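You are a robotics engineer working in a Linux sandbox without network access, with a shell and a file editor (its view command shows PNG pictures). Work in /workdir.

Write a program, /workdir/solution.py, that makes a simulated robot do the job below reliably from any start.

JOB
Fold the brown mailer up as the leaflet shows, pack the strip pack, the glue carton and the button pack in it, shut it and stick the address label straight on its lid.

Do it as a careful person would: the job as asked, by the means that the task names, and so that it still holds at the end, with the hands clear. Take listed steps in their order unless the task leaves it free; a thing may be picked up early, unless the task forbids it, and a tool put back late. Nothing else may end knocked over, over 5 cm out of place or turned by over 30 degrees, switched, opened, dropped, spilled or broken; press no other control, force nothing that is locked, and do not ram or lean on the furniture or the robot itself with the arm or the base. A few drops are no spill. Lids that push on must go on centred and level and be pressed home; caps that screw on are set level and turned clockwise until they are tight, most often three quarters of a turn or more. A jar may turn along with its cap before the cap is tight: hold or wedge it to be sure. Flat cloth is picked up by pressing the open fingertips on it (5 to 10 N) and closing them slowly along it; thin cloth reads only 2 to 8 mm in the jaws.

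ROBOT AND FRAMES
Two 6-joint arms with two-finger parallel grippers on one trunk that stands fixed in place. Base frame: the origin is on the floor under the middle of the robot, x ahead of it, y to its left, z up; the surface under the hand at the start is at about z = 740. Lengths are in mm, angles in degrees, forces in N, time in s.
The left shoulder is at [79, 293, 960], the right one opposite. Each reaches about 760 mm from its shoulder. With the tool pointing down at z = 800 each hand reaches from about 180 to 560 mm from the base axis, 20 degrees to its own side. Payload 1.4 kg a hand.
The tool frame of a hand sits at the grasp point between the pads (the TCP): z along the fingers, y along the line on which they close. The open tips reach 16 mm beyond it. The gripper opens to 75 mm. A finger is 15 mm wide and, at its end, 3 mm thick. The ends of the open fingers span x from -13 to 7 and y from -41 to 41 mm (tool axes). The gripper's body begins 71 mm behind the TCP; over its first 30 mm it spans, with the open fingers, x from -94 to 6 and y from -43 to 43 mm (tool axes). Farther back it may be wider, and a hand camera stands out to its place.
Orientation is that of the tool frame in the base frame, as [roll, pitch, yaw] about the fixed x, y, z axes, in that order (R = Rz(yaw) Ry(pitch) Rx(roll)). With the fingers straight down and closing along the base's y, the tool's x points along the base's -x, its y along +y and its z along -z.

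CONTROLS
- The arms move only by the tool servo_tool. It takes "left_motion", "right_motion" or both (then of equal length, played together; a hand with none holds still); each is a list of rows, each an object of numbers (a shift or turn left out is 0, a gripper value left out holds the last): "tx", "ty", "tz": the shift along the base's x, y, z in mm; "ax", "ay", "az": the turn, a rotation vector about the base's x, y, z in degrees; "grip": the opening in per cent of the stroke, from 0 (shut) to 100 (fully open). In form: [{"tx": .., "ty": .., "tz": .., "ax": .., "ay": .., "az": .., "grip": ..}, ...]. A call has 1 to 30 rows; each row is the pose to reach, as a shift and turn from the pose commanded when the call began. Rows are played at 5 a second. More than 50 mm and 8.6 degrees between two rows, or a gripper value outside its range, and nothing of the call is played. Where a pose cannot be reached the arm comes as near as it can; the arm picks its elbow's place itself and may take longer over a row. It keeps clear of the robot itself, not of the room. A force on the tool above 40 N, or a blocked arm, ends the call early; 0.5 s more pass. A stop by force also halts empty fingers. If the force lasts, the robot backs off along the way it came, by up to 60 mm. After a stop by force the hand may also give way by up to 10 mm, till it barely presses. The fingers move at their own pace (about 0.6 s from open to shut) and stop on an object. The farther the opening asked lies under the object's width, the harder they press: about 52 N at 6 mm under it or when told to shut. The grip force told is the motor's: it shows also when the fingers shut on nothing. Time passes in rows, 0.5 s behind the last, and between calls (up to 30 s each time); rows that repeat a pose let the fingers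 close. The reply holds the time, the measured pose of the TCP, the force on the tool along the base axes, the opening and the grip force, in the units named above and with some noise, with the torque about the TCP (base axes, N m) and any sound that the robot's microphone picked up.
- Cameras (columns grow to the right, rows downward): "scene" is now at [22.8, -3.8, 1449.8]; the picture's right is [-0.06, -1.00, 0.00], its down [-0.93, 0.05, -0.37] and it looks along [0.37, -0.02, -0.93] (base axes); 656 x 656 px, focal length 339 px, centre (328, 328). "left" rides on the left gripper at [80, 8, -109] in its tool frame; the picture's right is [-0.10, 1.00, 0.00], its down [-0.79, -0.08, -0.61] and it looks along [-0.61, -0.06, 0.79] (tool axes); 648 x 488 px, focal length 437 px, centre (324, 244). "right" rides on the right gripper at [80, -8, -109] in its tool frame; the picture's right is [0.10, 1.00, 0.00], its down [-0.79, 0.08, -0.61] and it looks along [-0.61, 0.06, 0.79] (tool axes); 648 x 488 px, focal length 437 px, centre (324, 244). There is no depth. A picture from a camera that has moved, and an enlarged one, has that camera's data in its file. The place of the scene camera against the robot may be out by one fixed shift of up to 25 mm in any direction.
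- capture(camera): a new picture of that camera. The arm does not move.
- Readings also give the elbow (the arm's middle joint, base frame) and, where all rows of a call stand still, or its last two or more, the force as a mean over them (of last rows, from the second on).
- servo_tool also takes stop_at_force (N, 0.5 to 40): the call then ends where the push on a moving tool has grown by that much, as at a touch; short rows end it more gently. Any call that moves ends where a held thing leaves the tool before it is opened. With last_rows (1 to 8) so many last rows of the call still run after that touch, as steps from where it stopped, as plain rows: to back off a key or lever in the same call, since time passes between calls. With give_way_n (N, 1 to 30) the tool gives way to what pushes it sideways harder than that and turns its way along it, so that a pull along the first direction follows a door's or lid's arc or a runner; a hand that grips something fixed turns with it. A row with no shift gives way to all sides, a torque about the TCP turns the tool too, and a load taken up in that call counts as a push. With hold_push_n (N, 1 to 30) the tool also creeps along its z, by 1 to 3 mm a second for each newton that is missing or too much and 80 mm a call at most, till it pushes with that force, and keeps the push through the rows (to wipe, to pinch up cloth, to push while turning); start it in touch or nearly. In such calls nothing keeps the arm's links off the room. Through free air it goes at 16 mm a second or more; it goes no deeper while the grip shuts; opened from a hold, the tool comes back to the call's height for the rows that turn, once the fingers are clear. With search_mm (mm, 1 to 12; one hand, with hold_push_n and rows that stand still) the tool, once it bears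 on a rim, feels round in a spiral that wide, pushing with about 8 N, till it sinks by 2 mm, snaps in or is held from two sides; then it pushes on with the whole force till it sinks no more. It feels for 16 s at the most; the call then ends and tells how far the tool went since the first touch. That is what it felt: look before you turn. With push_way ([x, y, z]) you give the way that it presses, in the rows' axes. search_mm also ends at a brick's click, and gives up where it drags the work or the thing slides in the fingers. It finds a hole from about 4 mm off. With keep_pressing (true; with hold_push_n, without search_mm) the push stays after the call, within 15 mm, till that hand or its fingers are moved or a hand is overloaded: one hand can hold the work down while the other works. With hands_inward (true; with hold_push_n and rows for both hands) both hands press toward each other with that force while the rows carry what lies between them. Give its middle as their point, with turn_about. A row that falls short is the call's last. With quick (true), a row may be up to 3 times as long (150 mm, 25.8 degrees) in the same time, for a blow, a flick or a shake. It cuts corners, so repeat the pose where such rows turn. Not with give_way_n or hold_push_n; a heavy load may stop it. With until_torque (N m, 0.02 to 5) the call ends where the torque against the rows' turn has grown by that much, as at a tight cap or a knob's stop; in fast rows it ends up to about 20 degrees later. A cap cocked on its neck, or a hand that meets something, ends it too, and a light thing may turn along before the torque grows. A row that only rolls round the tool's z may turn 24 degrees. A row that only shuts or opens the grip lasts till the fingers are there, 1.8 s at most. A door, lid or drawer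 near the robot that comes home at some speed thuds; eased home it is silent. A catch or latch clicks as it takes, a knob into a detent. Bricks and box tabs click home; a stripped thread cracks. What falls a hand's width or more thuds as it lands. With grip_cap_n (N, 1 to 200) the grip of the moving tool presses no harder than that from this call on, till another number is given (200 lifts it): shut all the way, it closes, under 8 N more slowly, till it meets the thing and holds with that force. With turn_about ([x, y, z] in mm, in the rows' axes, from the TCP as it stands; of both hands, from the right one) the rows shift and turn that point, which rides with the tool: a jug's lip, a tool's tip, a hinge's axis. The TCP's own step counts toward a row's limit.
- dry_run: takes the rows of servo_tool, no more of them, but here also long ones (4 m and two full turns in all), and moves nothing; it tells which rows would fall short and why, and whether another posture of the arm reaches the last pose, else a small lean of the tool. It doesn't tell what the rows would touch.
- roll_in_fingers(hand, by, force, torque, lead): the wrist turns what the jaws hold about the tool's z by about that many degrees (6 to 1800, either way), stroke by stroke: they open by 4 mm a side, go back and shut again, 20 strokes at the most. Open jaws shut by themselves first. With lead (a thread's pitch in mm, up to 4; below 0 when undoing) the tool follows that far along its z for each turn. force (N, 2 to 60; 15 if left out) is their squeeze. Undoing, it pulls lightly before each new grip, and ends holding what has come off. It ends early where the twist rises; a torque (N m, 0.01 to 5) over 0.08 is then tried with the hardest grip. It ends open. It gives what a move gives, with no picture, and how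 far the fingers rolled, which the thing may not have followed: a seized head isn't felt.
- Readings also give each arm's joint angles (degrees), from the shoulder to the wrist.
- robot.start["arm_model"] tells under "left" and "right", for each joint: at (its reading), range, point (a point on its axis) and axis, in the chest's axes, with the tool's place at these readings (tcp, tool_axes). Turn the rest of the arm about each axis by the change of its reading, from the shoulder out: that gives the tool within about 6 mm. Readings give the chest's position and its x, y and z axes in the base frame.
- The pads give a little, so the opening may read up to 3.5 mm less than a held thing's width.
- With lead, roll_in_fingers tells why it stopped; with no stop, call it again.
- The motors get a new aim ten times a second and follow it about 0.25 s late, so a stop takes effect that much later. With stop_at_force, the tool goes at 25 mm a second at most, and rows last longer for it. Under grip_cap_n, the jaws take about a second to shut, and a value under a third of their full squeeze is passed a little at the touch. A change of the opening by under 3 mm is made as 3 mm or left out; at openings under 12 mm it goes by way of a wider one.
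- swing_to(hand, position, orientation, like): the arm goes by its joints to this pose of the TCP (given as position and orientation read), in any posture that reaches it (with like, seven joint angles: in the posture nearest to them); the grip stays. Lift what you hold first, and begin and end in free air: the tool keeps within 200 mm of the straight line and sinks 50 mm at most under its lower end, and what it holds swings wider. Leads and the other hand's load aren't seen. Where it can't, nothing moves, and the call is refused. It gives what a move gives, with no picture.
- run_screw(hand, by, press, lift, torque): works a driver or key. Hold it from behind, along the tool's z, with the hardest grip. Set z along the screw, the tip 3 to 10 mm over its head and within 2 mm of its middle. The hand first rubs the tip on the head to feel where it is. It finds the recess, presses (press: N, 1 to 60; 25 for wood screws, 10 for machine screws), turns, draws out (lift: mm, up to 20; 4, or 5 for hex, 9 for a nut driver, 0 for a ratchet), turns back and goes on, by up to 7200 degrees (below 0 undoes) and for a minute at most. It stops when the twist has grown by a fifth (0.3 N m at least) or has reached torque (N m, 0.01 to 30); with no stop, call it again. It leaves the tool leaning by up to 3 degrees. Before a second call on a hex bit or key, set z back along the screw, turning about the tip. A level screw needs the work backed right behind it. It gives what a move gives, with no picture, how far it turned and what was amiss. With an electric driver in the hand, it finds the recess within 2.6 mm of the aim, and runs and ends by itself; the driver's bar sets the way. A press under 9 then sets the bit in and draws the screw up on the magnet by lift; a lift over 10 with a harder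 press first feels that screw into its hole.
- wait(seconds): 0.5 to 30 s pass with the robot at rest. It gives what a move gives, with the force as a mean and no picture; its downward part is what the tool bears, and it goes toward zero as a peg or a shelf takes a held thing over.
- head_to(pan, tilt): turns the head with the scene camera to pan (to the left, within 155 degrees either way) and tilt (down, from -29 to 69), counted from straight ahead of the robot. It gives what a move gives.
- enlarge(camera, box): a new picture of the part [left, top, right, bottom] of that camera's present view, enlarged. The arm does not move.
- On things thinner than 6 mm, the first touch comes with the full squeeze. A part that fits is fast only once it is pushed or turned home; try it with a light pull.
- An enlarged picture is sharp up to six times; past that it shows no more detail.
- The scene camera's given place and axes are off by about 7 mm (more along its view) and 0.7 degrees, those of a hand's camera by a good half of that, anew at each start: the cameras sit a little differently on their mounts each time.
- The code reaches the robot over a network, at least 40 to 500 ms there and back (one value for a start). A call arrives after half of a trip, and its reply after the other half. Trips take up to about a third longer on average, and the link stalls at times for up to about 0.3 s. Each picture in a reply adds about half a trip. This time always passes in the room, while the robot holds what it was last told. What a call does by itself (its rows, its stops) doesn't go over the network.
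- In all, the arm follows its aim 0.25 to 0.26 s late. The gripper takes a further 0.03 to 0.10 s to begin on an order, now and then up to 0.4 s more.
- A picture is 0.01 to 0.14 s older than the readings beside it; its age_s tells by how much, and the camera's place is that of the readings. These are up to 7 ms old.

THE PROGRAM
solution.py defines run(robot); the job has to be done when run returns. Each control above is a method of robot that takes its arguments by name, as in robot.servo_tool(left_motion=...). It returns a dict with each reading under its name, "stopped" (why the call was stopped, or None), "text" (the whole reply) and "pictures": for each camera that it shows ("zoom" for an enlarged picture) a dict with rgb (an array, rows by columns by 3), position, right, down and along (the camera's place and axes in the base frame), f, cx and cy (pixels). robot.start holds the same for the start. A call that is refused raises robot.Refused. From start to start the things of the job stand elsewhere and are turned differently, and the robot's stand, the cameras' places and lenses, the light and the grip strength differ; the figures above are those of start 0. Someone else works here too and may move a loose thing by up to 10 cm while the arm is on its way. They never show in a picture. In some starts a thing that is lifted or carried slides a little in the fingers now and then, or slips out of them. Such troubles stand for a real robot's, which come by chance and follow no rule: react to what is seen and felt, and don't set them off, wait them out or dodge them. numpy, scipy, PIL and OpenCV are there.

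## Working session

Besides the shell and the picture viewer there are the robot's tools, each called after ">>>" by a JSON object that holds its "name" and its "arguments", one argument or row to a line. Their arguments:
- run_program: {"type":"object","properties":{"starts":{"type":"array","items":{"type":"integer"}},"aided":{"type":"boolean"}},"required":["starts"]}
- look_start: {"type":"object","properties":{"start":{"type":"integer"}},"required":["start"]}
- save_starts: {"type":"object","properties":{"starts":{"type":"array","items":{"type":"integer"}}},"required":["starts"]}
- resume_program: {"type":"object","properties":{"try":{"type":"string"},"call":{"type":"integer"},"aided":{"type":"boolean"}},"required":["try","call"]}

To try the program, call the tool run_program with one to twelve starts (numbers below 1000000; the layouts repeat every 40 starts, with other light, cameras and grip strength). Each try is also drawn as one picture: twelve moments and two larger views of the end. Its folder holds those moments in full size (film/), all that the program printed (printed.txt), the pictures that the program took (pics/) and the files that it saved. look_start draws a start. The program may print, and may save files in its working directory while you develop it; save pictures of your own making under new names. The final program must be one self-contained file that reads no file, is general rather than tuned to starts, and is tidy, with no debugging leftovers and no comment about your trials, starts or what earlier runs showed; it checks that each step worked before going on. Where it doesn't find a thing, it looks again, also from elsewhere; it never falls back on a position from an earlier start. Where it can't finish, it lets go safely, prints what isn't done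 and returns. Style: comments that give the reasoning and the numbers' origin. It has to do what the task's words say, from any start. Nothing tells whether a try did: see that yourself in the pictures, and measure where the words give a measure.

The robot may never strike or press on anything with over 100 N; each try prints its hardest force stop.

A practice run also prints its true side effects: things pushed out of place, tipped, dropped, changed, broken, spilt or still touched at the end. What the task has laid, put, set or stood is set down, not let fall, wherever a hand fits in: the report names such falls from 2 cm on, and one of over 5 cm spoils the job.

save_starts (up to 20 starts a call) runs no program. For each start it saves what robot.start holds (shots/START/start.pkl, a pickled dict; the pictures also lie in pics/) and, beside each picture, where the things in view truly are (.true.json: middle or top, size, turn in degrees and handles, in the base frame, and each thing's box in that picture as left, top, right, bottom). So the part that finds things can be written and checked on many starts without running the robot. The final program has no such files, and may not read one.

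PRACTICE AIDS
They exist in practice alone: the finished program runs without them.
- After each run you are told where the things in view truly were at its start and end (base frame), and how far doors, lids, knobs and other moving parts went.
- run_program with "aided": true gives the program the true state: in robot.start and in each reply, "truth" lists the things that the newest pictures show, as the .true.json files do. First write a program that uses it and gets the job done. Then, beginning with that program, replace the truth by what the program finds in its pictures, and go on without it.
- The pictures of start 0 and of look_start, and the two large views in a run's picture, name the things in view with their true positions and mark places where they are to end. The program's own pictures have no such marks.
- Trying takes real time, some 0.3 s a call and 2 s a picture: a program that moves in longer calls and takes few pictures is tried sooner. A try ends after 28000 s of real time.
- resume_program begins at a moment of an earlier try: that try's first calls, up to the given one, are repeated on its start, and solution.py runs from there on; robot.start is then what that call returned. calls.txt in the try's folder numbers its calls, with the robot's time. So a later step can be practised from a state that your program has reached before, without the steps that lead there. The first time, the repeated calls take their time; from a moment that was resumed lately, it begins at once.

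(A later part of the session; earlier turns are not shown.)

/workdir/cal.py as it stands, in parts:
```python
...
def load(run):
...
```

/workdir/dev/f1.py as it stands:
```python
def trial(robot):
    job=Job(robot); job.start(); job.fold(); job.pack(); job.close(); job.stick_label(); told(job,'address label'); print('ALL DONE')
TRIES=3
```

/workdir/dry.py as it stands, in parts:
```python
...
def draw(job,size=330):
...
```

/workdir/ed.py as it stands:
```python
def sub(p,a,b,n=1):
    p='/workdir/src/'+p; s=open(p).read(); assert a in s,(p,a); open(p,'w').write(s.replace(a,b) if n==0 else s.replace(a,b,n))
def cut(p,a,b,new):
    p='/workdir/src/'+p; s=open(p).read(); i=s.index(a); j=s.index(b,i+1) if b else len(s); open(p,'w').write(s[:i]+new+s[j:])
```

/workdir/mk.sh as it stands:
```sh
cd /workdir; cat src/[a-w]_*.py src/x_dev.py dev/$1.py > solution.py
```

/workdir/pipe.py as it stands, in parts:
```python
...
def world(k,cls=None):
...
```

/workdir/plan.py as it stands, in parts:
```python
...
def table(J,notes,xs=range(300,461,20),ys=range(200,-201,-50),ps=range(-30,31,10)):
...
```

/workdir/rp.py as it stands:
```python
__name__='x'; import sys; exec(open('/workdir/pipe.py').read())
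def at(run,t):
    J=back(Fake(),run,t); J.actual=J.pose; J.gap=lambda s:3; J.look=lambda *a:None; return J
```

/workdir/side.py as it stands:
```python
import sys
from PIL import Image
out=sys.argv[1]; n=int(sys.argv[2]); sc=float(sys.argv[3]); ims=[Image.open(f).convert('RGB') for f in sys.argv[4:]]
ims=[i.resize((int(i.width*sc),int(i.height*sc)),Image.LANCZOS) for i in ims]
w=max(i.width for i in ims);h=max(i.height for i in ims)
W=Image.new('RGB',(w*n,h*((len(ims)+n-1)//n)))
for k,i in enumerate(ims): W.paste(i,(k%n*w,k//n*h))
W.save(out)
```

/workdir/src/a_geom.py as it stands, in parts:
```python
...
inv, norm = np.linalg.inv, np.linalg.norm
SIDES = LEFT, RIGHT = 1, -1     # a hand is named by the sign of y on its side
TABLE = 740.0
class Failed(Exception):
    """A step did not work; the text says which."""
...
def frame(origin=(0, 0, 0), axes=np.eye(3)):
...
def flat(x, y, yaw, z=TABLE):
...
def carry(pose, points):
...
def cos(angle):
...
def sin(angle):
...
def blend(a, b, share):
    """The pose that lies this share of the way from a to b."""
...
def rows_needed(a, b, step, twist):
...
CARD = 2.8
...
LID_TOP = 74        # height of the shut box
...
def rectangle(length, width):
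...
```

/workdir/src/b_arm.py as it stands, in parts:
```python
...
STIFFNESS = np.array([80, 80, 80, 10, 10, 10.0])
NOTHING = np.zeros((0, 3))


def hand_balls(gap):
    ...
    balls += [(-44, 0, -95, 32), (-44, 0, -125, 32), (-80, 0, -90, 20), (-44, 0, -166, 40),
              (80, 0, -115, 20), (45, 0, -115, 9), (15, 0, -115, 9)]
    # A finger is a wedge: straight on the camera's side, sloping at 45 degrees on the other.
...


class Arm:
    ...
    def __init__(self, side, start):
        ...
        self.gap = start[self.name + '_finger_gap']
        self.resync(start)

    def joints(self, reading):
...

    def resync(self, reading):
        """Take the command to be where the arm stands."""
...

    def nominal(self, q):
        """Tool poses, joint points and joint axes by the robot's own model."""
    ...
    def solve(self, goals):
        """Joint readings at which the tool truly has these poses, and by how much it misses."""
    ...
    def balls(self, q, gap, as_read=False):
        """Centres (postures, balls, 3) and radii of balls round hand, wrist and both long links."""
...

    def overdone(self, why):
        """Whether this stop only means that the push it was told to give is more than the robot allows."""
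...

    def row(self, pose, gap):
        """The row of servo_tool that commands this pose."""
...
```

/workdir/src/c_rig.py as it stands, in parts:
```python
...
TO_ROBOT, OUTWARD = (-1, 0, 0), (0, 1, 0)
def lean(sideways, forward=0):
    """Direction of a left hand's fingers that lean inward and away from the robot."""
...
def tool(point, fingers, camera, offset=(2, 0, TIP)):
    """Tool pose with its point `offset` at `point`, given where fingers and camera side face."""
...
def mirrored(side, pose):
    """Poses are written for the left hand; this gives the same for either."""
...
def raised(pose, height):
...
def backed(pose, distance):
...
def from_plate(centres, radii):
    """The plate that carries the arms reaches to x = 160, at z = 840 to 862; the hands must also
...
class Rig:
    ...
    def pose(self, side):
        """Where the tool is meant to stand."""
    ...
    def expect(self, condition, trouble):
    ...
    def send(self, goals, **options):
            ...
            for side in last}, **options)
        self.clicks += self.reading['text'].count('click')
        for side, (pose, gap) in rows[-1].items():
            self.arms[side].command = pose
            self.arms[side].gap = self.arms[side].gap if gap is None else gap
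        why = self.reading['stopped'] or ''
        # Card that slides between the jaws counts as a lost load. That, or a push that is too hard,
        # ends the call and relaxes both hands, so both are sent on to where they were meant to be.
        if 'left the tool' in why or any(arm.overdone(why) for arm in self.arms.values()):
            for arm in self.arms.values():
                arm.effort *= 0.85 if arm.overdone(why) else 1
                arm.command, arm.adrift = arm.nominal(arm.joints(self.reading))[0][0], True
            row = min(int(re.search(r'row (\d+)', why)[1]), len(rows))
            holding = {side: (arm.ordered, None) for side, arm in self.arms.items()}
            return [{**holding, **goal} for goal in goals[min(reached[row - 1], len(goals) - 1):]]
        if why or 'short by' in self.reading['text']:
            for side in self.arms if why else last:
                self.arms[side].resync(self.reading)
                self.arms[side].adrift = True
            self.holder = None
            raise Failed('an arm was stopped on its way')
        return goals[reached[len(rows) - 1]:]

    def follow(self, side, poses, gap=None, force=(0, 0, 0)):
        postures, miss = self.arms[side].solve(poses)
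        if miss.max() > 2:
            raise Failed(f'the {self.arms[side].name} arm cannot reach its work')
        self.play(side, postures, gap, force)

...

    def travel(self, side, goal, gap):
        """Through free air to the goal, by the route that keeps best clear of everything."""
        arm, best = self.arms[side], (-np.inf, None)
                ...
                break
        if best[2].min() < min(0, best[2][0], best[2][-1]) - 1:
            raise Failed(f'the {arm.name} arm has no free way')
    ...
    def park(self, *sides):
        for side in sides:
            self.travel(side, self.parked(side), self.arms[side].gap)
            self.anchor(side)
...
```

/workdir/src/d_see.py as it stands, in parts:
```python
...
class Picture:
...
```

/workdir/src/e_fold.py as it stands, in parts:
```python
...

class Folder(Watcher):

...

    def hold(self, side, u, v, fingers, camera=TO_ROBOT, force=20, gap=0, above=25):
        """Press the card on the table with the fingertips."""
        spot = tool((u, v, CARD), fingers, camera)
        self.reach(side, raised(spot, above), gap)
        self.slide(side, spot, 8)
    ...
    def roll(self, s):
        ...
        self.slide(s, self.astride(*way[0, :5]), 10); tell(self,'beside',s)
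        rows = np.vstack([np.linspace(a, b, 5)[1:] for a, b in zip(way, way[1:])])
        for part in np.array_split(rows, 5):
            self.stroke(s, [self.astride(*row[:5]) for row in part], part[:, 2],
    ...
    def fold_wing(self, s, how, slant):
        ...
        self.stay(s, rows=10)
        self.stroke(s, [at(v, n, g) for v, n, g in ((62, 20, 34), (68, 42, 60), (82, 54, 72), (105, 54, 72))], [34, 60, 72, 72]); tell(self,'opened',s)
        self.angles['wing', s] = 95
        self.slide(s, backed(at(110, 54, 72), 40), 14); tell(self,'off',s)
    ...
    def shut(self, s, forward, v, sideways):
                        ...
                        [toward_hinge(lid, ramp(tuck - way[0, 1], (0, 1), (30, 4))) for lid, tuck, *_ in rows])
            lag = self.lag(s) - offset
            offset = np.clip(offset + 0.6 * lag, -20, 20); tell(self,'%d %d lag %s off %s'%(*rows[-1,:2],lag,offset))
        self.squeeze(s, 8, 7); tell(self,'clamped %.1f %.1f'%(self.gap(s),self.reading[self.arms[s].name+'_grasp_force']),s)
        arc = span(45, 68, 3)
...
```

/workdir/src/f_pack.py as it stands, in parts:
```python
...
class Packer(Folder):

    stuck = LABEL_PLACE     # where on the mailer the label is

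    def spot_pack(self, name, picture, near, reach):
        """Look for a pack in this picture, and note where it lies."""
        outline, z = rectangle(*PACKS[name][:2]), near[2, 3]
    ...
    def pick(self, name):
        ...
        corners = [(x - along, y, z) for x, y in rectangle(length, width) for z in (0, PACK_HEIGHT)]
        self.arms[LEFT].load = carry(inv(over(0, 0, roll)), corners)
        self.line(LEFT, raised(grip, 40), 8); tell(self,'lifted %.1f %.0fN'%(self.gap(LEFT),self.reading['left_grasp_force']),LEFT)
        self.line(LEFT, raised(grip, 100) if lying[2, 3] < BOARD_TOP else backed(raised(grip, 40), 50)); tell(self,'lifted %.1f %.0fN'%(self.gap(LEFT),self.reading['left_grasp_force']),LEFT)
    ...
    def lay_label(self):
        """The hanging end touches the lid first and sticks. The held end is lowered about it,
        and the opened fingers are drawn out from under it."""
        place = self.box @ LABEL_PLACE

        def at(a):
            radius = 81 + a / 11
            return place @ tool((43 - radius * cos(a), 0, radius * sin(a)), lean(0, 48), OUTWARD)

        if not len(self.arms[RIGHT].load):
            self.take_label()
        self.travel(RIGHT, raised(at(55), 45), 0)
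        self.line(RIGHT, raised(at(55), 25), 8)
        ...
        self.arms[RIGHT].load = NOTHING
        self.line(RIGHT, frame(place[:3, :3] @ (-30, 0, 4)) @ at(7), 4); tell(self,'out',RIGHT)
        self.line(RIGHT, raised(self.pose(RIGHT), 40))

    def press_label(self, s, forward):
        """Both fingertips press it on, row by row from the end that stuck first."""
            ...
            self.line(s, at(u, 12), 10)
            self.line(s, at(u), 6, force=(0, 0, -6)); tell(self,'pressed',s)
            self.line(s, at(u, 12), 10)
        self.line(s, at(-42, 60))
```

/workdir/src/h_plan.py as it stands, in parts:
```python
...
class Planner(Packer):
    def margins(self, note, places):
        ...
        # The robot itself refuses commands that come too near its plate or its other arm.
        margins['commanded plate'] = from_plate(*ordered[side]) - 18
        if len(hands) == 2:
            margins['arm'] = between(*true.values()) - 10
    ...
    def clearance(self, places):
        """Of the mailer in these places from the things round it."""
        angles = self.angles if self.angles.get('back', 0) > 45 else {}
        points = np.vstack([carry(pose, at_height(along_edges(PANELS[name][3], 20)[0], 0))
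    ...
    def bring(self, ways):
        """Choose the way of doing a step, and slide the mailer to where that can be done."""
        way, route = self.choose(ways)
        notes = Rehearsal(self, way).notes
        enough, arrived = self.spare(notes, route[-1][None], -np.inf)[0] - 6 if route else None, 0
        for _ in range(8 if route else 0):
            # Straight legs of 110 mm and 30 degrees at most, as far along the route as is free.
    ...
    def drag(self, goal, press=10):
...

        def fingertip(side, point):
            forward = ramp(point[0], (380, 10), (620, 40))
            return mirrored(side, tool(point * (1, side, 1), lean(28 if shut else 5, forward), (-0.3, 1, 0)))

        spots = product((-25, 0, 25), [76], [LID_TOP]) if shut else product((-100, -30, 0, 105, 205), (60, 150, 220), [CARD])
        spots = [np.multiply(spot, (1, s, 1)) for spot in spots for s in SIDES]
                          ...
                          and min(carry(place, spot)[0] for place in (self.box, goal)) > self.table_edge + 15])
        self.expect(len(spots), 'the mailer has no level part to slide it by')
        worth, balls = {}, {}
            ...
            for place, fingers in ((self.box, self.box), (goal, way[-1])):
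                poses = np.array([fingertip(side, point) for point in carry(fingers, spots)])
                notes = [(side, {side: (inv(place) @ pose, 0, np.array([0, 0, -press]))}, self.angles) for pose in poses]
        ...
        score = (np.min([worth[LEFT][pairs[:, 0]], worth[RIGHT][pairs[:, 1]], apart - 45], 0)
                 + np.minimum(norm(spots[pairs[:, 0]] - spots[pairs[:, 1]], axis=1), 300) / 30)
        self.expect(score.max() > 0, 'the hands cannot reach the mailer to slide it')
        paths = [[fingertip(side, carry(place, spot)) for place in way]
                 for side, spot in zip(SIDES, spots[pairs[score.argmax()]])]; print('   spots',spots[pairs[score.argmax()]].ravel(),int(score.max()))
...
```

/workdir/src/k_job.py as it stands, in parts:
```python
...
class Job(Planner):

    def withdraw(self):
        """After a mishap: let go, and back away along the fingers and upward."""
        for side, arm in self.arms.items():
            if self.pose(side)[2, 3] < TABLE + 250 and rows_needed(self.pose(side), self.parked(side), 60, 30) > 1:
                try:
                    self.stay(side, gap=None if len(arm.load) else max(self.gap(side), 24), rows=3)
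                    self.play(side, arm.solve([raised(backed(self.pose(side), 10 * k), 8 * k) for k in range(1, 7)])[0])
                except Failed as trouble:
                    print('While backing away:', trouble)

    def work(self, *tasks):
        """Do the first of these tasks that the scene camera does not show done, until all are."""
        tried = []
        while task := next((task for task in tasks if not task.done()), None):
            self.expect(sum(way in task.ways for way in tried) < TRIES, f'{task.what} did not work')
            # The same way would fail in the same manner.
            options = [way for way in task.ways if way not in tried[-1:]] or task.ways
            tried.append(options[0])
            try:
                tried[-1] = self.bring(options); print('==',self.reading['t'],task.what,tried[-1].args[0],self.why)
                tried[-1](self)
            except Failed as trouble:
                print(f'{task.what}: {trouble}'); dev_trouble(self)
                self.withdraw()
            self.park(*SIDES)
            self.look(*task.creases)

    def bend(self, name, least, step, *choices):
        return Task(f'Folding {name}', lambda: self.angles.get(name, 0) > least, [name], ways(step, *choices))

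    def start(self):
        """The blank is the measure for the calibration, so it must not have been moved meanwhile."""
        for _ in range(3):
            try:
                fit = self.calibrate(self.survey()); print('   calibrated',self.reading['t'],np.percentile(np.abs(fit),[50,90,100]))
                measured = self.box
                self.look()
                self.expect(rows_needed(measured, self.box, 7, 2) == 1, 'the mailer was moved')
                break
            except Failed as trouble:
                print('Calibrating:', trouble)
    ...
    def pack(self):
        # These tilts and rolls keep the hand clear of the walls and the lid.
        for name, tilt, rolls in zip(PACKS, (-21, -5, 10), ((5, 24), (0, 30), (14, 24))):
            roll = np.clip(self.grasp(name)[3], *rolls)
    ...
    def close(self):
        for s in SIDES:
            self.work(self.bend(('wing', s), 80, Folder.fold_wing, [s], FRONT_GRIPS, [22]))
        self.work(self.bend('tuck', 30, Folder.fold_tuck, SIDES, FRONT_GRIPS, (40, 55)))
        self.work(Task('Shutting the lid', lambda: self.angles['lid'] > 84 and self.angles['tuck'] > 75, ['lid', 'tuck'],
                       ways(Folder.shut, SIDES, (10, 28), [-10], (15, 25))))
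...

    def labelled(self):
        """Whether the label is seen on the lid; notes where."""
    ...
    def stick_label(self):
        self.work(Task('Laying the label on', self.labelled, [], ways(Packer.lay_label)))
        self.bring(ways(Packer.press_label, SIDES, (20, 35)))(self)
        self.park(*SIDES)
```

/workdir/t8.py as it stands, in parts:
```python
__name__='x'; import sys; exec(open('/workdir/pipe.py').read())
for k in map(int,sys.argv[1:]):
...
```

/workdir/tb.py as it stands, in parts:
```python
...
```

```bash
cd /workdir; cat > t39.py <<'E'
exec(open('/workdir/rp.py').read())
run='103_start40'; S=pickle.load(open(f'runs/{run}/states.pkl','rb')); print([k for k in S if 1300<k<1350])
ims=[]
for t in (1305,1308.2):
    k=max(x for x in S if x<t+.5); J=at(run,k); a=J.arms[1]; print(k,a.aim,J.pose(1)[:3,3],{short(k):int(v[0]) for k,v in J.room(1,[a.aim],29).items()}, a.load.round().tolist())
    c,r=a.balls(a.aim,29); print(carry(inv(J.box),c[0,-12:]).round().tolist()); ims.append(draw(J,400))
cv2.imwrite('v/m.png',np.vstack(ims))
E
python3 t39.py; grep -n "forearm" runs/103_start40/tell.txt; python3 side.py v/n.png 2 0.8 runs/103_start40/pics/498_zoom.png runs/103_start40/pics/510_zoom.png
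```

```text
[1300.7, 1304.9, 1306.8, 1308.2, 1311.9, 1313.3, 1315.4, 1320.9, 1322.0, 1323.5, 1324.5, 1338.2, 1340.0, 1341.5, 1344.8, 1346.9, 1348.3]
1304.9 [ 32.5  41.9  73.2  58.2  76.2 -71.7] [452.3  43.8 862.3] {'arm': 329, 'plate': 239, 'leaflet': 282, 'board': 135, 'feeder': 376, 'table': 98, 'mailer': 19} [[-40.0, -15.0, 31.0], [-46.0, -15.0, 16.0], [46.0, -15.0, -0.0], [41.0, -15.0, -15.0], [46.0, 15.0, -0.0], [41.0, 15.0, -15.0], [-40.0, 15.0, 31.0], [-46.0, 15.0, 16.0]]
[[10.0, 23.0, 300.0], [-15.0, 32.0, 296.0], [-39.0, 39.0, 366.0], [-86.0, 54.0, 376.0], [-133.0, 70.0, 386.0], [-180.0, 85.0, 396.0], [-227.0, 101.0, 406.0], [-274.0, 116.0, 416.0], [-308.0, 128.0, 377.0], [-341.0, 140.0, 338.0], [-375.0, 152.0, 299.0], [-408.0, 163.0, 260.0]]
1308.2 [ 32.6  47.   80.8  45.5  76.2 -71.5] [452.3  43.8 792.3] {'arm': 347, 'plate': 226, 'leaflet': 282, 'board': 104, 'feeder': 360, 'table': 28, 'mailer': 11} [[-40.0, -15.0, 31.0], [-46.0, -15.0, 16.0], [46.0, -15.0, -0.0], [41.0, -15.0, -15.0], [46.0, 15.0, -0.0], [41.0, 15.0, -15.0], [-40.0, 15.0, 31.0], [-46.0, 15.0, 16.0]]
[[10.0, 23.0, 231.0], [-15.0, 32.0, 226.0], [-39.0, 39.0, 296.0], [-83.0, 53.0, 317.0], [-127.0, 68.0, 337.0], [-171.0, 82.0, 358.0], [-214.0, 96.0, 379.0], [-258.0, 111.0, 399.0], [-295.0, 124.0, 363.0], [-332.0, 137.0, 328.0], [-368.0, 149.0, 292.0], [-405.0, 162.0, 256.0]]
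257:  !! 1311.9 stopped in row 11 (left hand): the arm was blocked (forearm on something outside); the commanded pose is now t
259:    1311.9 stopped in row 11 (left hand): the arm was blocked (forearm on something ou [[0, 4, 4, 11, 0, 0], [0, 0, 1, -1, 0, 1], [-1, 0, -1], [0, 1, 0]] []Traceback (most recent call last):
  File "/workdir/side.py", line 3, in <module>
    out=sys.argv[1]; n=int(sys.argv[2]); sc=float(sys.argv[3]); ims=[Image.open(f).convert('RGB') for f in sys.argv[4:]]
                                                                     ~~~~~~~~~~^^^
    fp = builtins.open(filename, "rb")
FileNotFoundError: [Errno 2] No such file or directory: 'runs/103_start40/pics/498_zoom.png'
```

View /workdir/v/m.png

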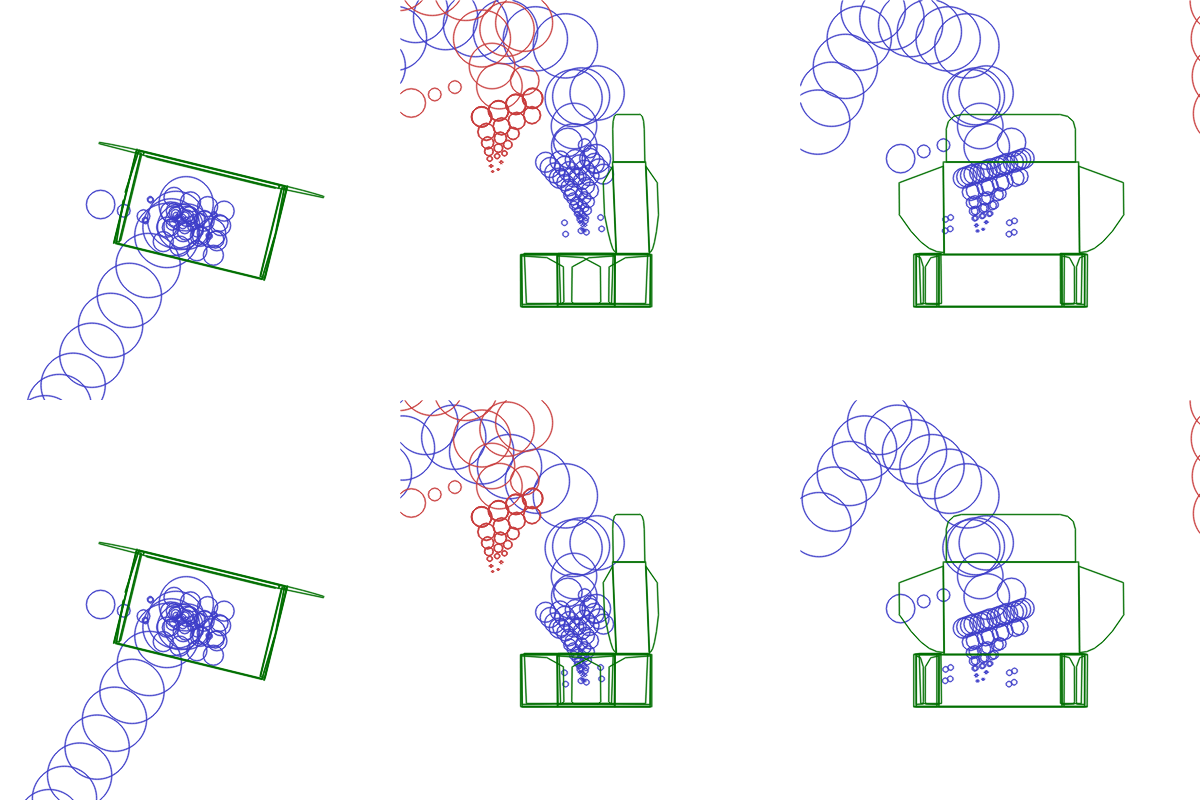

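```bash
cd /workdir; python3 - <<'E'
exec(open('/workdir/ed.py').read())
# planner
sub('h_plan.py',"angles = self.angles if self.angles.get('back', 0) > 45 else {}","angles = self.angles if self.angles.get('back', 0) > 29 else {}")
sub('h_plan.py',"""        margins['commanded plate'] = from_plate(*ordered[side]) - 18
""","""        centres, radii = ordered[side]
        margins['commanded plate'] = from_plate(centres, radii + 18 * (radii == CAMERA)) - 18
""")
sub('b_arm.py',"(80, 0, -115, 20), (45","(80, 0, -115, CAMERA), (45")
sub('b_arm.py',"NOTHING = np.zeros((0, 3))\n","NOTHING = np.zeros((0, 3))\nCAMERA = 21     # radius of the ball round a hand's camera\n")
# short rows
cut('c_rig.py',"        self.clicks += self.reading['text'].count('click')","    def follow(self, side","""        self.clicks += self.reading['text'].count('click')
        # A stop ends the call and relaxes both hands; a row that falls short only ends it.
        stop = self.reading['stopped'] or ''
        trouble = stop or ''.join(re.findall(r'.*short by.*', self.reading['text']))
        row = min(int(re.search(r'row (\\d+)', trouble)[1]), len(rows)) if 'row ' in trouble else len(rows)
        for side, (pose, gap) in rows[row - 1].items():
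            self.arms[side].command = pose
            self.arms[side].gap = self.arms[side].gap if gap is None else gap
        if not trouble:
            return goals[reached[row - 1]:]
        # Card that slides between the jaws counts as a lost load. After that, or after a push that
        # was too much, both hands are sent on to where they were meant to be.
        harmless = 'left the tool' in stop or any(arm.overdone(trouble) for arm in self.arms.values())
        for side, arm in self.arms.items():
            arm.effort *= 0.85 if arm.overdone(trouble) else 1
            arm.adrift |= bool(stop) or side in last
            if stop:
                arm.command = arm.nominal(arm.joints(self.reading))[0][0]
            if not harmless:
                arm.relax(self.reading)
        if not harmless:
            self.holder = None
            raise Failed('an arm was stopped on its way')
        holding = {side: (arm.ordered, None) for side, arm in self.arms.items()}
        return [{**holding, **goal} for goal in goals[min(reached[row - 1], len(goals) - 1):]]

""")
cut('b_arm.py',"    def resync(self, reading):","    def nominal(self, q):",'''    def relax(self, reading):
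        """Aim at where the arm stands."""
        self.aim, self.drag, self.push = self.joints(reading), np.zeros(6), 0
        self.ordered = (self.aim, 0)

''')
sub('b_arm.py',"        self.resync(start)\n","        self.relax(start)\n        self.command = self.nominal(self.aim)[0][0]\n")
cut('b_arm.py',"    def overdone(self, why):","    def row(self, pose, gap):",'''    def overdone(self, trouble):
        """Whether this only means that the push it was told to give is more than the robot allows."""
        if f'({self.name} hand): the arm was blocked' in trouble:
            return self.push > 6 and self.effort > 0.6
        return self.push > 12 and self.effort > 0.6 and bool(re.search(self.name + r' hand(\\): the force| out of reach)', trouble))

''')
sub('c_rig.py',"        if miss.max() > 2:\n            raise Failed(f'the {self.arms[side].name} arm cannot","        if miss.max() > 12:\n            raise Failed(f'the {self.arms[side].name} arm cannot")
# wing
sub('e_fold.py',"""        self.stroke(s, [at(v, n, g) for v, n, g in ((62, 20, 34), (68, 42, 60), (82, 54, 72), (105, 54, 72))], [34, 60, 72, 72]); tell(self,'opened',s)
""","""        # Let go at once, the wing would swing open too far; so the finger gives way slowly.
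        rows = between_rows([(60, 3, 7), (62, 20, 34), (68, 42, 60), (82, 54, 72), (105, 54, 72)], 4)
        self.stroke(s, [at(*row) for row in rows], rows[:, 2]); tell(self,'opened',s)
""")
sub('e_fold.py',"        rows = np.vstack([np.linspace(a, b, 5)[1:] for a, b in zip(way, way[1:])])\n","        rows = between_rows(way, 4)\n")
sub('e_fold.py',"class Folder(Watcher):",'''def between_rows(table, count):
    """From each row of the table to the next in so many steps."""
    return np.vstack([np.linspace(a, b, count + 1)[1:] for a, b in zip(table, table[1:])])


class Folder(Watcher):''')
sub('k_job.py',"self.bend(('wing', s), 80,","self.bend(('wing', s), 90,")
sub('k_job.py',"(-21, -5, 10)","(-21, -9, 10)")
sub('e_fold.py',"""            lag = self.lag(s) - offset
""","""            lag = self.lag(s) - offset
            self.expect(norm(lag) < 15, 'the lid does not come down')
""")
E
sh mk.sh f1; cat > t40.py <<'E'
exec(open('/workdir/rp.py').read()); exec(open('/workdir/tb.py').read().split("\n",1)[1])
SH=A(**BOX,wings=(1,-1),tuck=88,lid=90)
print('label'); tab(lambda r:r.lay_label(),SH,xs=range(340,501,40))
for f in (10,28):
  print('label held',f); tab(lambda r:(r.lean_on_wall(1,f),r.lay_label()),SH,xs=range(340,501,40))
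for v,sw,f in ((70,30,15),(80,40,25)):
  print('label held',v,sw,f); tab(lambda r:(r.line(1,r.box@tool((0,v,74),lean(sw,f),TO_ROBOT)) if 0 else r.follow(1,[tool((0,v,74),lean(sw,f),TO_ROBOT)],0,(0,0,-10)),r.lay_label()),SH,xs=range(340,501,40))
print('shut'); tab(Folder.shut,A(**BOX,wings=(1,-1),tuck=42),(1,-1),(10,28),[-10],(25,),xs=range(380,501,40))
print('side'); tab(Folder.fold_side,A(front=62,back=70,ears=87),[1],[(55,42)],(8,20),xs=range(340,501,20))
E
python3 t40.py
```

```text
label
()
 best 98 [ 500. -200.] 30.0 {}
500          |         |        3|      169|   .25999|014699999|689999999
460          |         |        1|      .44|    03865| .2479989|469999999
420          |         |        .|       1 |     1410|  .257433|247998778
380          |         |         |         |      0  |   .22.  |023333113
340          |         |         |         |         |     .   | .....  .
label held 10
()
 best 75 [ 500. -100.] 20.0 {}
500          |         |        1|      169|   .25999|014699999|689999999
460          |         |        1|      .44|    03865| .2479989|464444455
420          |         |        .|       1 |     1410|  .211122|0.      .
380          |         |         |         |      .  |         |         
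label held 28
()
 best 72 [ 500. -200.] 20.0 {}
500          |         |        3|      169|   .25999|014699999|688889999
460          |         |        1|      .44|    03865| .2455667|311011234
420          |         |        .|       1 |     1310|  .   ..0|        .
label held 70 30 15
()
 best 22 [ 460. -150.] 0.0 {}
500          |         |         |      144|   .24444|013444444|234444444
460          |         |        1|      .44|    03444| .2344444|234444444
420          |         |        .|       1 |     1410|  .244433|234444444
380          |         |         |         |      0  |   .00.  |0...     
label held 80 40 25
()
 best 42 [500. 100.] 30.0 {}
500          |         |        3|      168|   .25888|014688888|688888888
460          |         |        1|      .44|    03865| .2478888|467777777
420          |         |        .|       1 |     1410|  .222223|100.....0
380          |         |         |         |      .  |         |         
shut
(1, 10, -10, 25)
 best 50 [380.  50.] 20.0 {}
500          |         |21       |77       |193      |         |         
460  0.      |455      |8895     |8999     |9999     |  22     |         
420          |22111    |87778    |99999    |99999    |99997    |         
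380          |         |00..02   |766789   |999999   |999997   | 763.    
(1, 28, -10, 25)
 best 52 [420. 150.] 30.0 {}
500          |         |21       |77       |993      |096      |         
460  0.      |455      |8895     |8999     |9999     |9999     |  ..     
420          |0..      |43322    |99999    |99999    |99999    |99997    
380          |         |         |221123   |988999   |999999   |777777   
(-1, 10, -10, 25)
 best 50 [380. -50.] -20.0 {}
500          |         |      371|       54|       12|         |         
460          |     22  |     9876|     7654|     5543|      433|      .0 
420          |    79998|    99986|    98765|    76543|    11122|         
380     .367 |   799999|   999987|   987665|   20..00|         |         
(-1, 28, -10, 25)
 best 52 [ 420. -150.] -30.0 {}
500          |      690|      376|       54|       12|         |         
460      ..  |     9998|     9876|     7654|     5543|      433|      .0 
420     89999|    99998|    99986|    98765|    22333|      ..0|         
380    777777|   999999|   999887|   321122|         |         |         
side
(1, (55, 42), 8)
 best 22 [420.  50.] 0.0 {}
500          |         |         |         |  144431 |  4443   |         
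480          |         |         |         |  444430 | 33333   |         
460          |         |         |    4442 | 4444430 | .....   |         
440          |         |         |   444422| 444443. |         |         
420          |         |         |  3444421|0011111  |         |         
400          |         |    030  |  012322.|   ....  |         |         
380          |         |   121   |   ..0.0 |         |         |         
360          |         |   ...   |     .   |         |         |         
(1, (55, 42), 20)
 best 22 [420.  50.] 0.0 {}
500          |         |         |         |  144431 |  4443   |         
480          |         |         |         |  444430 | 11111   |         
460          |         |         |    4442 | 4444430 |         |         
440          |         |         |   444422| 333333. |         |         
420          |         |         |  3444421|.......  |         |         
400          |         |    030  |  012322.|         |         |         
380          |         |   121   |   ..0.0 |         |         |         
360          |         |   ...   |     .   |         |         |         
```

```bash
cd /workdir; python3 - <<'E'
exec(open('/workdir/ed.py').read())
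# label with a holder, gentle pressing
sub('f_pack.py',"""        and the opened fingers are drawn out from under it.\"\"\"
        place = self.box @ LABEL_PLACE

        def at(a):
            radius = 81 + a / 11
            return place @ tool((43 - radius * cos(a), 0, radius * sin(a)), lean(0, 48), OUTWARD)

        if not len(self.arms[RIGHT].load):
            self.take_label()
""","""        and the opened fingers are drawn out from under it. The glue clings to them and would drag
        the box along, so the other hand holds it.\"\"\"
        def at(a):
            radius = 81 + a / 11
            return self.box @ LABEL_PLACE @ tool((43 - radius * cos(a), 0, radius * sin(a)), lean(0, 48), OUTWARD)

        if not len(self.arms[RIGHT].load):
            self.take_label()
            self.look()
        self.hold(LEFT, 0, 76, lean(34, 16), force=10, height=LID_TOP)
""")
sub('f_pack.py',"""        self.line(RIGHT, frame(place[:3, :3] @ (-30, 0, 4)) @ at(7), 4); tell(self,'out',RIGHT)
        self.line(RIGHT, raised(self.pose(RIGHT), 40))
""","""        self.line(RIGHT, frame(self.box[:3, :3] @ (-45, 0, 4)) @ at(7), 4); tell(self,'out',RIGHT)
        self.line(RIGHT, raised(self.pose(RIGHT), 40))
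        self.let_go(LEFT, 50); tell(self,'free',RIGHT)
""")
sub('f_pack.py',"""            self.line(s, at(u), 6, force=(0, 0, -6)); tell(self,'pressed',s)
            self.line(s, at(u, 12), 10)
        self.line(s, at(-42, 60))""","""            self.line(s, at(u, -1), 5)
            self.stay(s, force=[(0, 0, -push) for push in (2, 4, 7, 7)], rows=4); tell(self,'pressed',s)
            self.line(s, at(u, 12), 10)
        self.line(s, at(-42, 60))
        self.pressed = True""")
sub('f_pack.py',"""    stuck = LABEL_PLACE     # where on the mailer the label is
""","""    stuck = LABEL_PLACE     # where on the mailer the label is
    pressed = False         # and whether it has been pressed on
    taken = None            # where the pack in the hand came from, and how the hand stood there
""")
sub('f_pack.py',"""        self.arms[LEFT].load = carry(inv(over(0, 0, roll)), corners)
""","""        self.arms[LEFT].load, self.taken = carry(inv(over(0, 0, roll)), corners), (lying, over(0, tilt, roll))
""")
sub('e_fold.py','''camera=TO_ROBOT, force=20, gap=0, above=25):
        """Press the card on the table with the fingertips."""
        spot = tool((u, v, CARD), fingers, camera)
        self.reach(side, raised(spot, above), gap)''','''camera=TO_ROBOT, force=20, above=25, height=CARD):
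        """Press the mailer on the table with the fingertips."""
        spot = tool((u, v, height), fingers, camera)
        self.reach(side, raised(spot, above), 0)''')
# drag on the lid
sub('h_plan.py',"lean(28 if shut else 5, forward)","lean(38 if shut else 5, forward)")
sub('h_plan.py',"product((-25, 0, 25), [76], [LID_TOP])","product((-30, 0, 30), [82], [LID_TOP])")
sub('h_plan.py',"""        way, route = self.choose(ways)
""","""        way, route = self.choose(ways)
        if any(len(arm.load) for arm in self.arms.values()):
            return way
""")
# travel
sub('c_rig.py','''    def travel(self, side, goal, gap):
        """Through free air to the goal, by the route that keeps best clear of everything."""''','''    def travel(self, side, goal, gap, leaving=False):
        """Through free air to the goal, by the route that keeps best clear of everything. A hand
        that is leaving its work may brush past the mailer if there is no other way."""''')
sub('c_rig.py',"if best[2].min() < min(0, best[2][0], best[2][-1]) - 1:","if best[2].min() < min(0, best[2][0], best[2][-1]) - (20 if leaving else 1):")
sub('c_rig.py',"self.travel(side, self.parked(side), self.arms[side].gap)","self.travel(side, self.parked(side), self.arms[side].gap, leaving=True)")
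sub('h_plan.py',"    def travel(self, side, goal, gap):","    def travel(self, side, goal, gap):")
cut('k_job.py',"    def withdraw(self):","    def bend(self",'''    def withdraw(self):
        """After a mishap: let go of the mailer, back away along the fingers and upward, and put a
        pack back where it came from."""
        for side, arm in self.arms.items():
            if self.pose(side)[2, 3] < TABLE + 250 and rows_needed(self.pose(side), self.parked(side), 60, 30) > 1:
                with suppress(Failed):
                    self.stay(side, gap=None if len(arm.load) else max(self.gap(side), 24), rows=3)
                    self.play(side, arm.solve([raised(backed(self.pose(side), 10 * k), 8 * k) for k in range(1, 7)])[0])
        if self.holds_pack():
            with suppress(Failed):
                self.set_down(LEFT, *self.taken)

    def review(self, creases):
        """Take the hands away and look at the mailer; failing that, from under arms that stand farther off."""
        try:
            self.park(*SIDES)
            self.look(*creases)
        except Failed as trouble:
            print('Looking at the mailer:', trouble); dev_trouble(self)
            self.withdraw()
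            self.park(*SIDES)
            self.step_aside(*SIDES)
            self.look(*creases)
            self.park(*SIDES)

    def work(self, *tasks):
        """Do the first of these tasks that the scene camera does not show done, until all are."""
        tried = []
        while task := next((task for task in tasks if not task.done()), None):
            self.expect(sum(way in task.ways for way in tried) < TRIES, f'{task.what} did not work')
            # The same way would fail in the same manner.
            options = [way for way in task.ways if way not in tried[-1:]] or task.ways
            tried.append(options[0])
            try:
                tried[-1] = self.bring(options); print('==',self.reading['t'],task.what,tried[-1].args[0],self.why)
                tried[-1](self)
            except Failed as trouble:
                print(f'{task.what}: {trouble}'); dev_trouble(self)
                self.withdraw()
            self.review(task.creases)

''')
cut('k_job.py',"        self.work(Task('Shutting the lid'","    def labelled(self):",'''        # The box is easier to move while it is open, so it is shut where it can be labelled too.
        shutting = (SIDES, (10, 28), [-10], (15, 25))
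        with suppress(Failed):
            self.bring(ways(Packer.shut_and_label, [LEFT], *shutting[1:]))
        self.work(Task('Shutting the lid', lambda: self.angles['lid'] > 84 and self.angles['tuck'] > 75, ['lid', 'tuck'],
                       ways(Folder.shut, *shutting)))
        self.angles.update(lid=90, tuck=88)

''')
cut('k_job.py',"        self.bring(ways(Packer.press_label",None,'''        self.work(Task('Pressing the label on', lambda: self.pressed, [], ways(Packer.press_label, SIDES, (20, 35))))
        self.expect(self.labelled(), 'the label has not stayed on the lid')
''')
sub('f_pack.py',"    def press_label(self, s, forward):",'''    def shut_and_label(self, *how):
        self.shut(*how)
        self.park(*SIDES)
        self.lay_label()

    def press_label(self, s, forward):''')
E
cat > smoke3.py <<'E'
# whole job with a fake robot: is every step feasible in these layouts?
__name__='x'; import sys; exec(open('/workdir/pipe.py').read())
out=[]
def print(*a,_p=__builtins__.print,**k):
    if a[0]=='==': out.append('%s%s'%(a[2].replace('Folding ','')[:9],a[4][-1]) if a[4][-1]<4 else '.')
    elif a[0]=='   leg': out.append('>')
    elif not str(a[0]).startswith('   '): out.append('['+' '.join(map(str,a))+']')
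class J2(Job):
    def actual(s,side): return s.pose(side)
    def expect(s,c,t):
        if not c and not re.search('between the fingers|slipped|caught|missed|come down',t): raise Failed(t)
    def gap(s,side): return 30 if len(s.arms[side].load) else 3
    def look(s,*a): pass
    def seat(s,side): Folder.seat(s,side); s.locked=(*s.locked,side)
    def pick(s,name): s.grasp(name); s.done=(*s.done,name); s.arms[1].load=np.array([(x,y,z) for x,y in rectangle(*PACKS[name][:2]) for z in (0,16)])
    done=()
    def packed(s,name): return name in s.done
    def labelled(s): return 'label' in s.done
    def take_label(s): s.done=(*s.done,'label')
Folder_seat=Folder.seat
for k in map(int,sys.argv[1:]):
    J=world(k,J2); J.reading=dict(J.reading); t=time.time(); del out[:]
    J.park(1,-1)
    try: J.fold(); out.append('P'); J.pack(); out.append('C'); J.close(); out.append('L'); J.stick_label()
    except Failed as e: out.append('FAILED %s'%e)
    __builtins__.print(k,'%.0fs'%(time.time()-t),' '.join(out),flush=True)
E
sh mk.sh f1; (python3 smoke3.py 12 > /tmp/a.txt 2>&1 &) ; python3 smoke3.py 20; sleep 5; cat /tmp/a.txt
```

```text
20 141s > > back2 front2 > . > . . . . > . . . > . P . . . C > > . > > . . > . L . .
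12 145s > . > . back1 > . . . . > . . > . > > . P . . . C > > . > > . . > . L . .
```

```bash
cd /workdir; cat >> src/k_job.py <<'E'

    def give_up(self):
        """Set a pack down, and leave the hands clear of everything."""
        for step in (self.withdraw, partial(self.park, LEFT), partial(self.park, RIGHT)):
            with suppress(Failed, self.robot.Refused):
                step()


def run(robot):
    job = Job(robot)
    stages = {'finding the things': job.start, 'folding the mailer up': job.fold, 'packing it': job.pack,
              'shutting it': job.close, 'sticking the label on': job.stick_label}
    for done, stage in enumerate(stages.values()):
        try:
            stage()
        except (Failed, robot.Refused) as trouble:
            job.give_up()
            print(f'Stopped: {trouble}. Not done: {", ".join(list(stages)[done:])}.')
            return
    print('The mailer is folded, packed, shut and labelled.')
E
sed -i 's/^TRIES=3/TRIES=4/' dev/f1.py; sh mk.sh f1; cat > t41.py <<'E'
exec(open('/workdir/rp.py').read())
for p in ((398,168,17),(347,68,-1),(400,-50,-10),(450,100,0),(330,0,20),(420,0,-20)):
    J=at('103_start43',1648); J.box=flat(*p); del TELL[:]
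    try: J.drag(blend(J.box,flat(450,20,18),.6)); print(p,[l for l in TELL if 'spots' in l])
    except Failed as e: print(p,e)
E
python3 t41.py
```

```text
(398, 168, 17) the hands cannot reach the mailer to slide it
(347, 68, -1) ['   spots [ 30  82  74 -30 -82  74] 17']
(400, -50, -10) ['   spots [-30  82  74  30 -82  74] 17']
(450, 100, 0) ['   spots [-30  82  74  30 -82  74] 15']
(330, 0, 20) ['   spots [ 30  82  74 -30 -82  74] 17']
(420, 0, -20) ['   spots [-30  82  74  30 -82  74] 17']
```

```bash
cd /workdir; python3 - <<'E'
exec(open('/workdir/ed.py').read())
cut('h_plan.py',"        def fingertip(side, point):","        self.expect(len(spots)","""        def fingertip(side, place, spot):
            point = carry(place, spot[:3]) * (1, side, 1)
            return mirrored(side, tool(point, lean(spot[3], ramp(point[0], (380, 10), (620, 40))), (-0.3, 1, 0)))

        # u, v, height and the hand's sideways lean
        spots = (product((-30, 30), [82], [LID_TOP], (8, 23, 38)) if shut else
                 product((-100, -30, 0, 105, 205), (60, 150, 220), [CARD], [5]))
        spots = [np.multiply(spot, (1, s, 1, 1)) for spot in spots for s in SIDES]
        spots = np.array([spot for spot in spots
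                          if on_card(self.box, carry(self.box, spot[:3])) and on_card(goal, carry(way[-1], spot[:3]))
                          and min(carry(place, spot[:3])[0] for place in (self.box, goal)) > self.table_edge + 15])
""")
sub('h_plan.py',"poses = np.array([fingertip(side, point) for point in carry(fingers, spots)])","poses = np.array([fingertip(side, fingers, spot) for spot in spots])")
sub('h_plan.py',"norm(spots[pairs[:, 0]] - spots[pairs[:, 1]], axis=1)","norm(spots[pairs[:, 0], :2] - spots[pairs[:, 1], :2], axis=1)")
sub('h_plan.py',"[fingertip(side, carry(place, spot)) for place in way]","[fingertip(side, place, spot) for place in way]")
E
sh mk.sh f1; python3 t41.py
```

```text
(398, 168, 17) the hands cannot reach the mailer to slide it
(347, 68, -1) ['   spots [ 30  82  74  23 -30 -82  74  38] 17']
(400, -50, -10) ['   spots [-30  82  74  38  30 -82  74  23] 17']
(450, 100, 0) ['   spots [-30  82  74  38  30 -82  74  23] 17']
(330, 0, 20) ['   spots [ 30  82  74  38 -30 -82  74  23] 17']
(420, 0, -20) ['   spots [-30  82  74  38  30 -82  74  23] 17']
```

```bash
cd /workdir; cat > t42.py <<'E'
exec(open('/workdir/rp.py').read())
J=at('103_start43',1648); J.box=flat(398,168,17)
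for cam in ((-.3,1,0),(-1,1,0),(-1,.3,0),(-1,0,0)):
  for sw in (8,23,38):
    p=carry(J.box,(30,-82,74))*(1,-1,1); P=mirrored(-1,tool(p,lean(sw,15),cam)); q,m=J.arms[-1].solve([P])
    print(cam,sw,q[0].round(),m.round(),why(J,[(-1,{-1:(inv(J.box)@P,0,np.array([0,0,-10]))},J.angles)],J.box))
E
python3 t42.py
```

```text
(-0.3, 1, 0) 8 [ 49.  78.  13.  72.  96. -25.] [1.] {'joints': -11}
(-0.3, 1, 0) 23 [ 46.  53.  62.  36.  84. -26.] [0.] {}
(-0.3, 1, 0) 38 [ 41.  46.  82.  15.  71. -25.] [0.] {}
(-1, 1, 0) 8 [47. 75. 19. 69. 96.  2.] [5.] {'joints': -14}
(-1, 1, 0) 23 [43. 55. 59. 39. 83.  3.] [0.] {}
(-1, 1, 0) 38 [38. 49. 78. 17. 69.  8.] [0.] {}
(-1, 0.3, 0) 8 [45. 77. 14. 72. 95. 29.] [0.] {'joints': -29}
(-1, 0.3, 0) 23 [40. 55. 61. 37. 82. 31.] [0.] {}
(-1, 0.3, 0) 38 [36. 49. 79. 16. 68. 35.] [0.] {}
(-1, 0, 0) 8 [43. 68. 33. 62. 95. 45.] [0.] {}
(-1, 0, 0) 23 [39. 53. 65. 35. 81. 46.] [0.] {}
(-1, 0, 0) 38 [35. 49. 81. 15. 67. 48.] [0.] {}
```

```bash
cd /workdir; cat >> t42.py <<'E'
print()
for cam in ((-.3,1,0),):
  for sw in (8,23,38):
   for u in (-30,30):
    p=carry(J.box,(u,82,74)); P=mirrored(1,tool(p,lean(sw,10),cam)); q,m=J.arms[1].solve([P])
    print(cam,sw,q[0].round(),m.round(),why(J,[(1,{1:(inv(J.box)@P,0,np.array([0,0,-10]))},J.angles)],J.box))
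print(J.angles)
E
python3 t42.py | tail -8
```

```text
(-1, 1, 0) 23 [43. 55. 59. 39. 83.  3.] [0.] {}
(-1, 1, 0) 38 [38. 49. 78. 17. 69.  8.] [0.] {}
(-1, 0.3, 0) 8 [45. 77. 14. 72. 95. 29.] [0.] {'joints': -29}
(-1, 0.3, 0) 23 [40. 55. 61. 37. 82. 31.] [0.] {}
(-1, 0.3, 0) 38 [36. 49. 79. 16. 68. 35.] [0.] {}
(-1, 0, 0) 8 [43. 68. 33. 62. 95. 45.] [0.] {}
(-1, 0, 0) 23 [39. 53. 65. 35. 81. 46.] [0.] {}
(-1, 0, 0) 38 [35. 49. 81. 15. 67. 48.] [0.] {}Traceback (most recent call last):
  File "/workdir/t42.py", line 7, in <module>
    print()
    ~~~~~^^
  File "<string>", line 2388, in _print
IndexError: tuple index out of range
```

```bash
cd /workdir; sed -i 's/^print()$/print("-")/' t42.py; python3 t42.py | tail -7 | cut -c1-400
```

```text
(-0.3, 1, 0) 8 [ 16.   9. 130.  29.  82. -59.] [0.] {}
(-0.3, 1, 0) 8 [ 10.  19. 117.  32.  81. -64.] [0.] {}
(-0.3, 1, 0) 23 [  6.   8. 132.  27.  65. -67.] [0.] {}
(-0.3, 1, 0) 23 [  2.  19. 118.  32.  65. -71.] [0.] {}
(-0.3, 1, 0) 38 [ -4.  12. 131.  30.  49. -75.] [0.] {}
(-0.3, 1, 0) 38 [ -7.  23. 116.  36.  48. -78.] [0.] {}
{'tilt': 0, 'front': np.float64(88.62118643863285), 'back': np.float64(91.37525648446719), 'lid': 90, 'tuck': 88, ('front ear', 1): np.float64(88.15654118253798), ('back ear', 1): np.float64(82.32930190923696), ('wing', 1): np.float64(89.27652169150178), ('outer', 1): np.float64(89.94394930304554), ('top', 1): np.float64(80.69807012629849), ('inner', 1): np.float64(97.91105095123585), ('front ear'
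```

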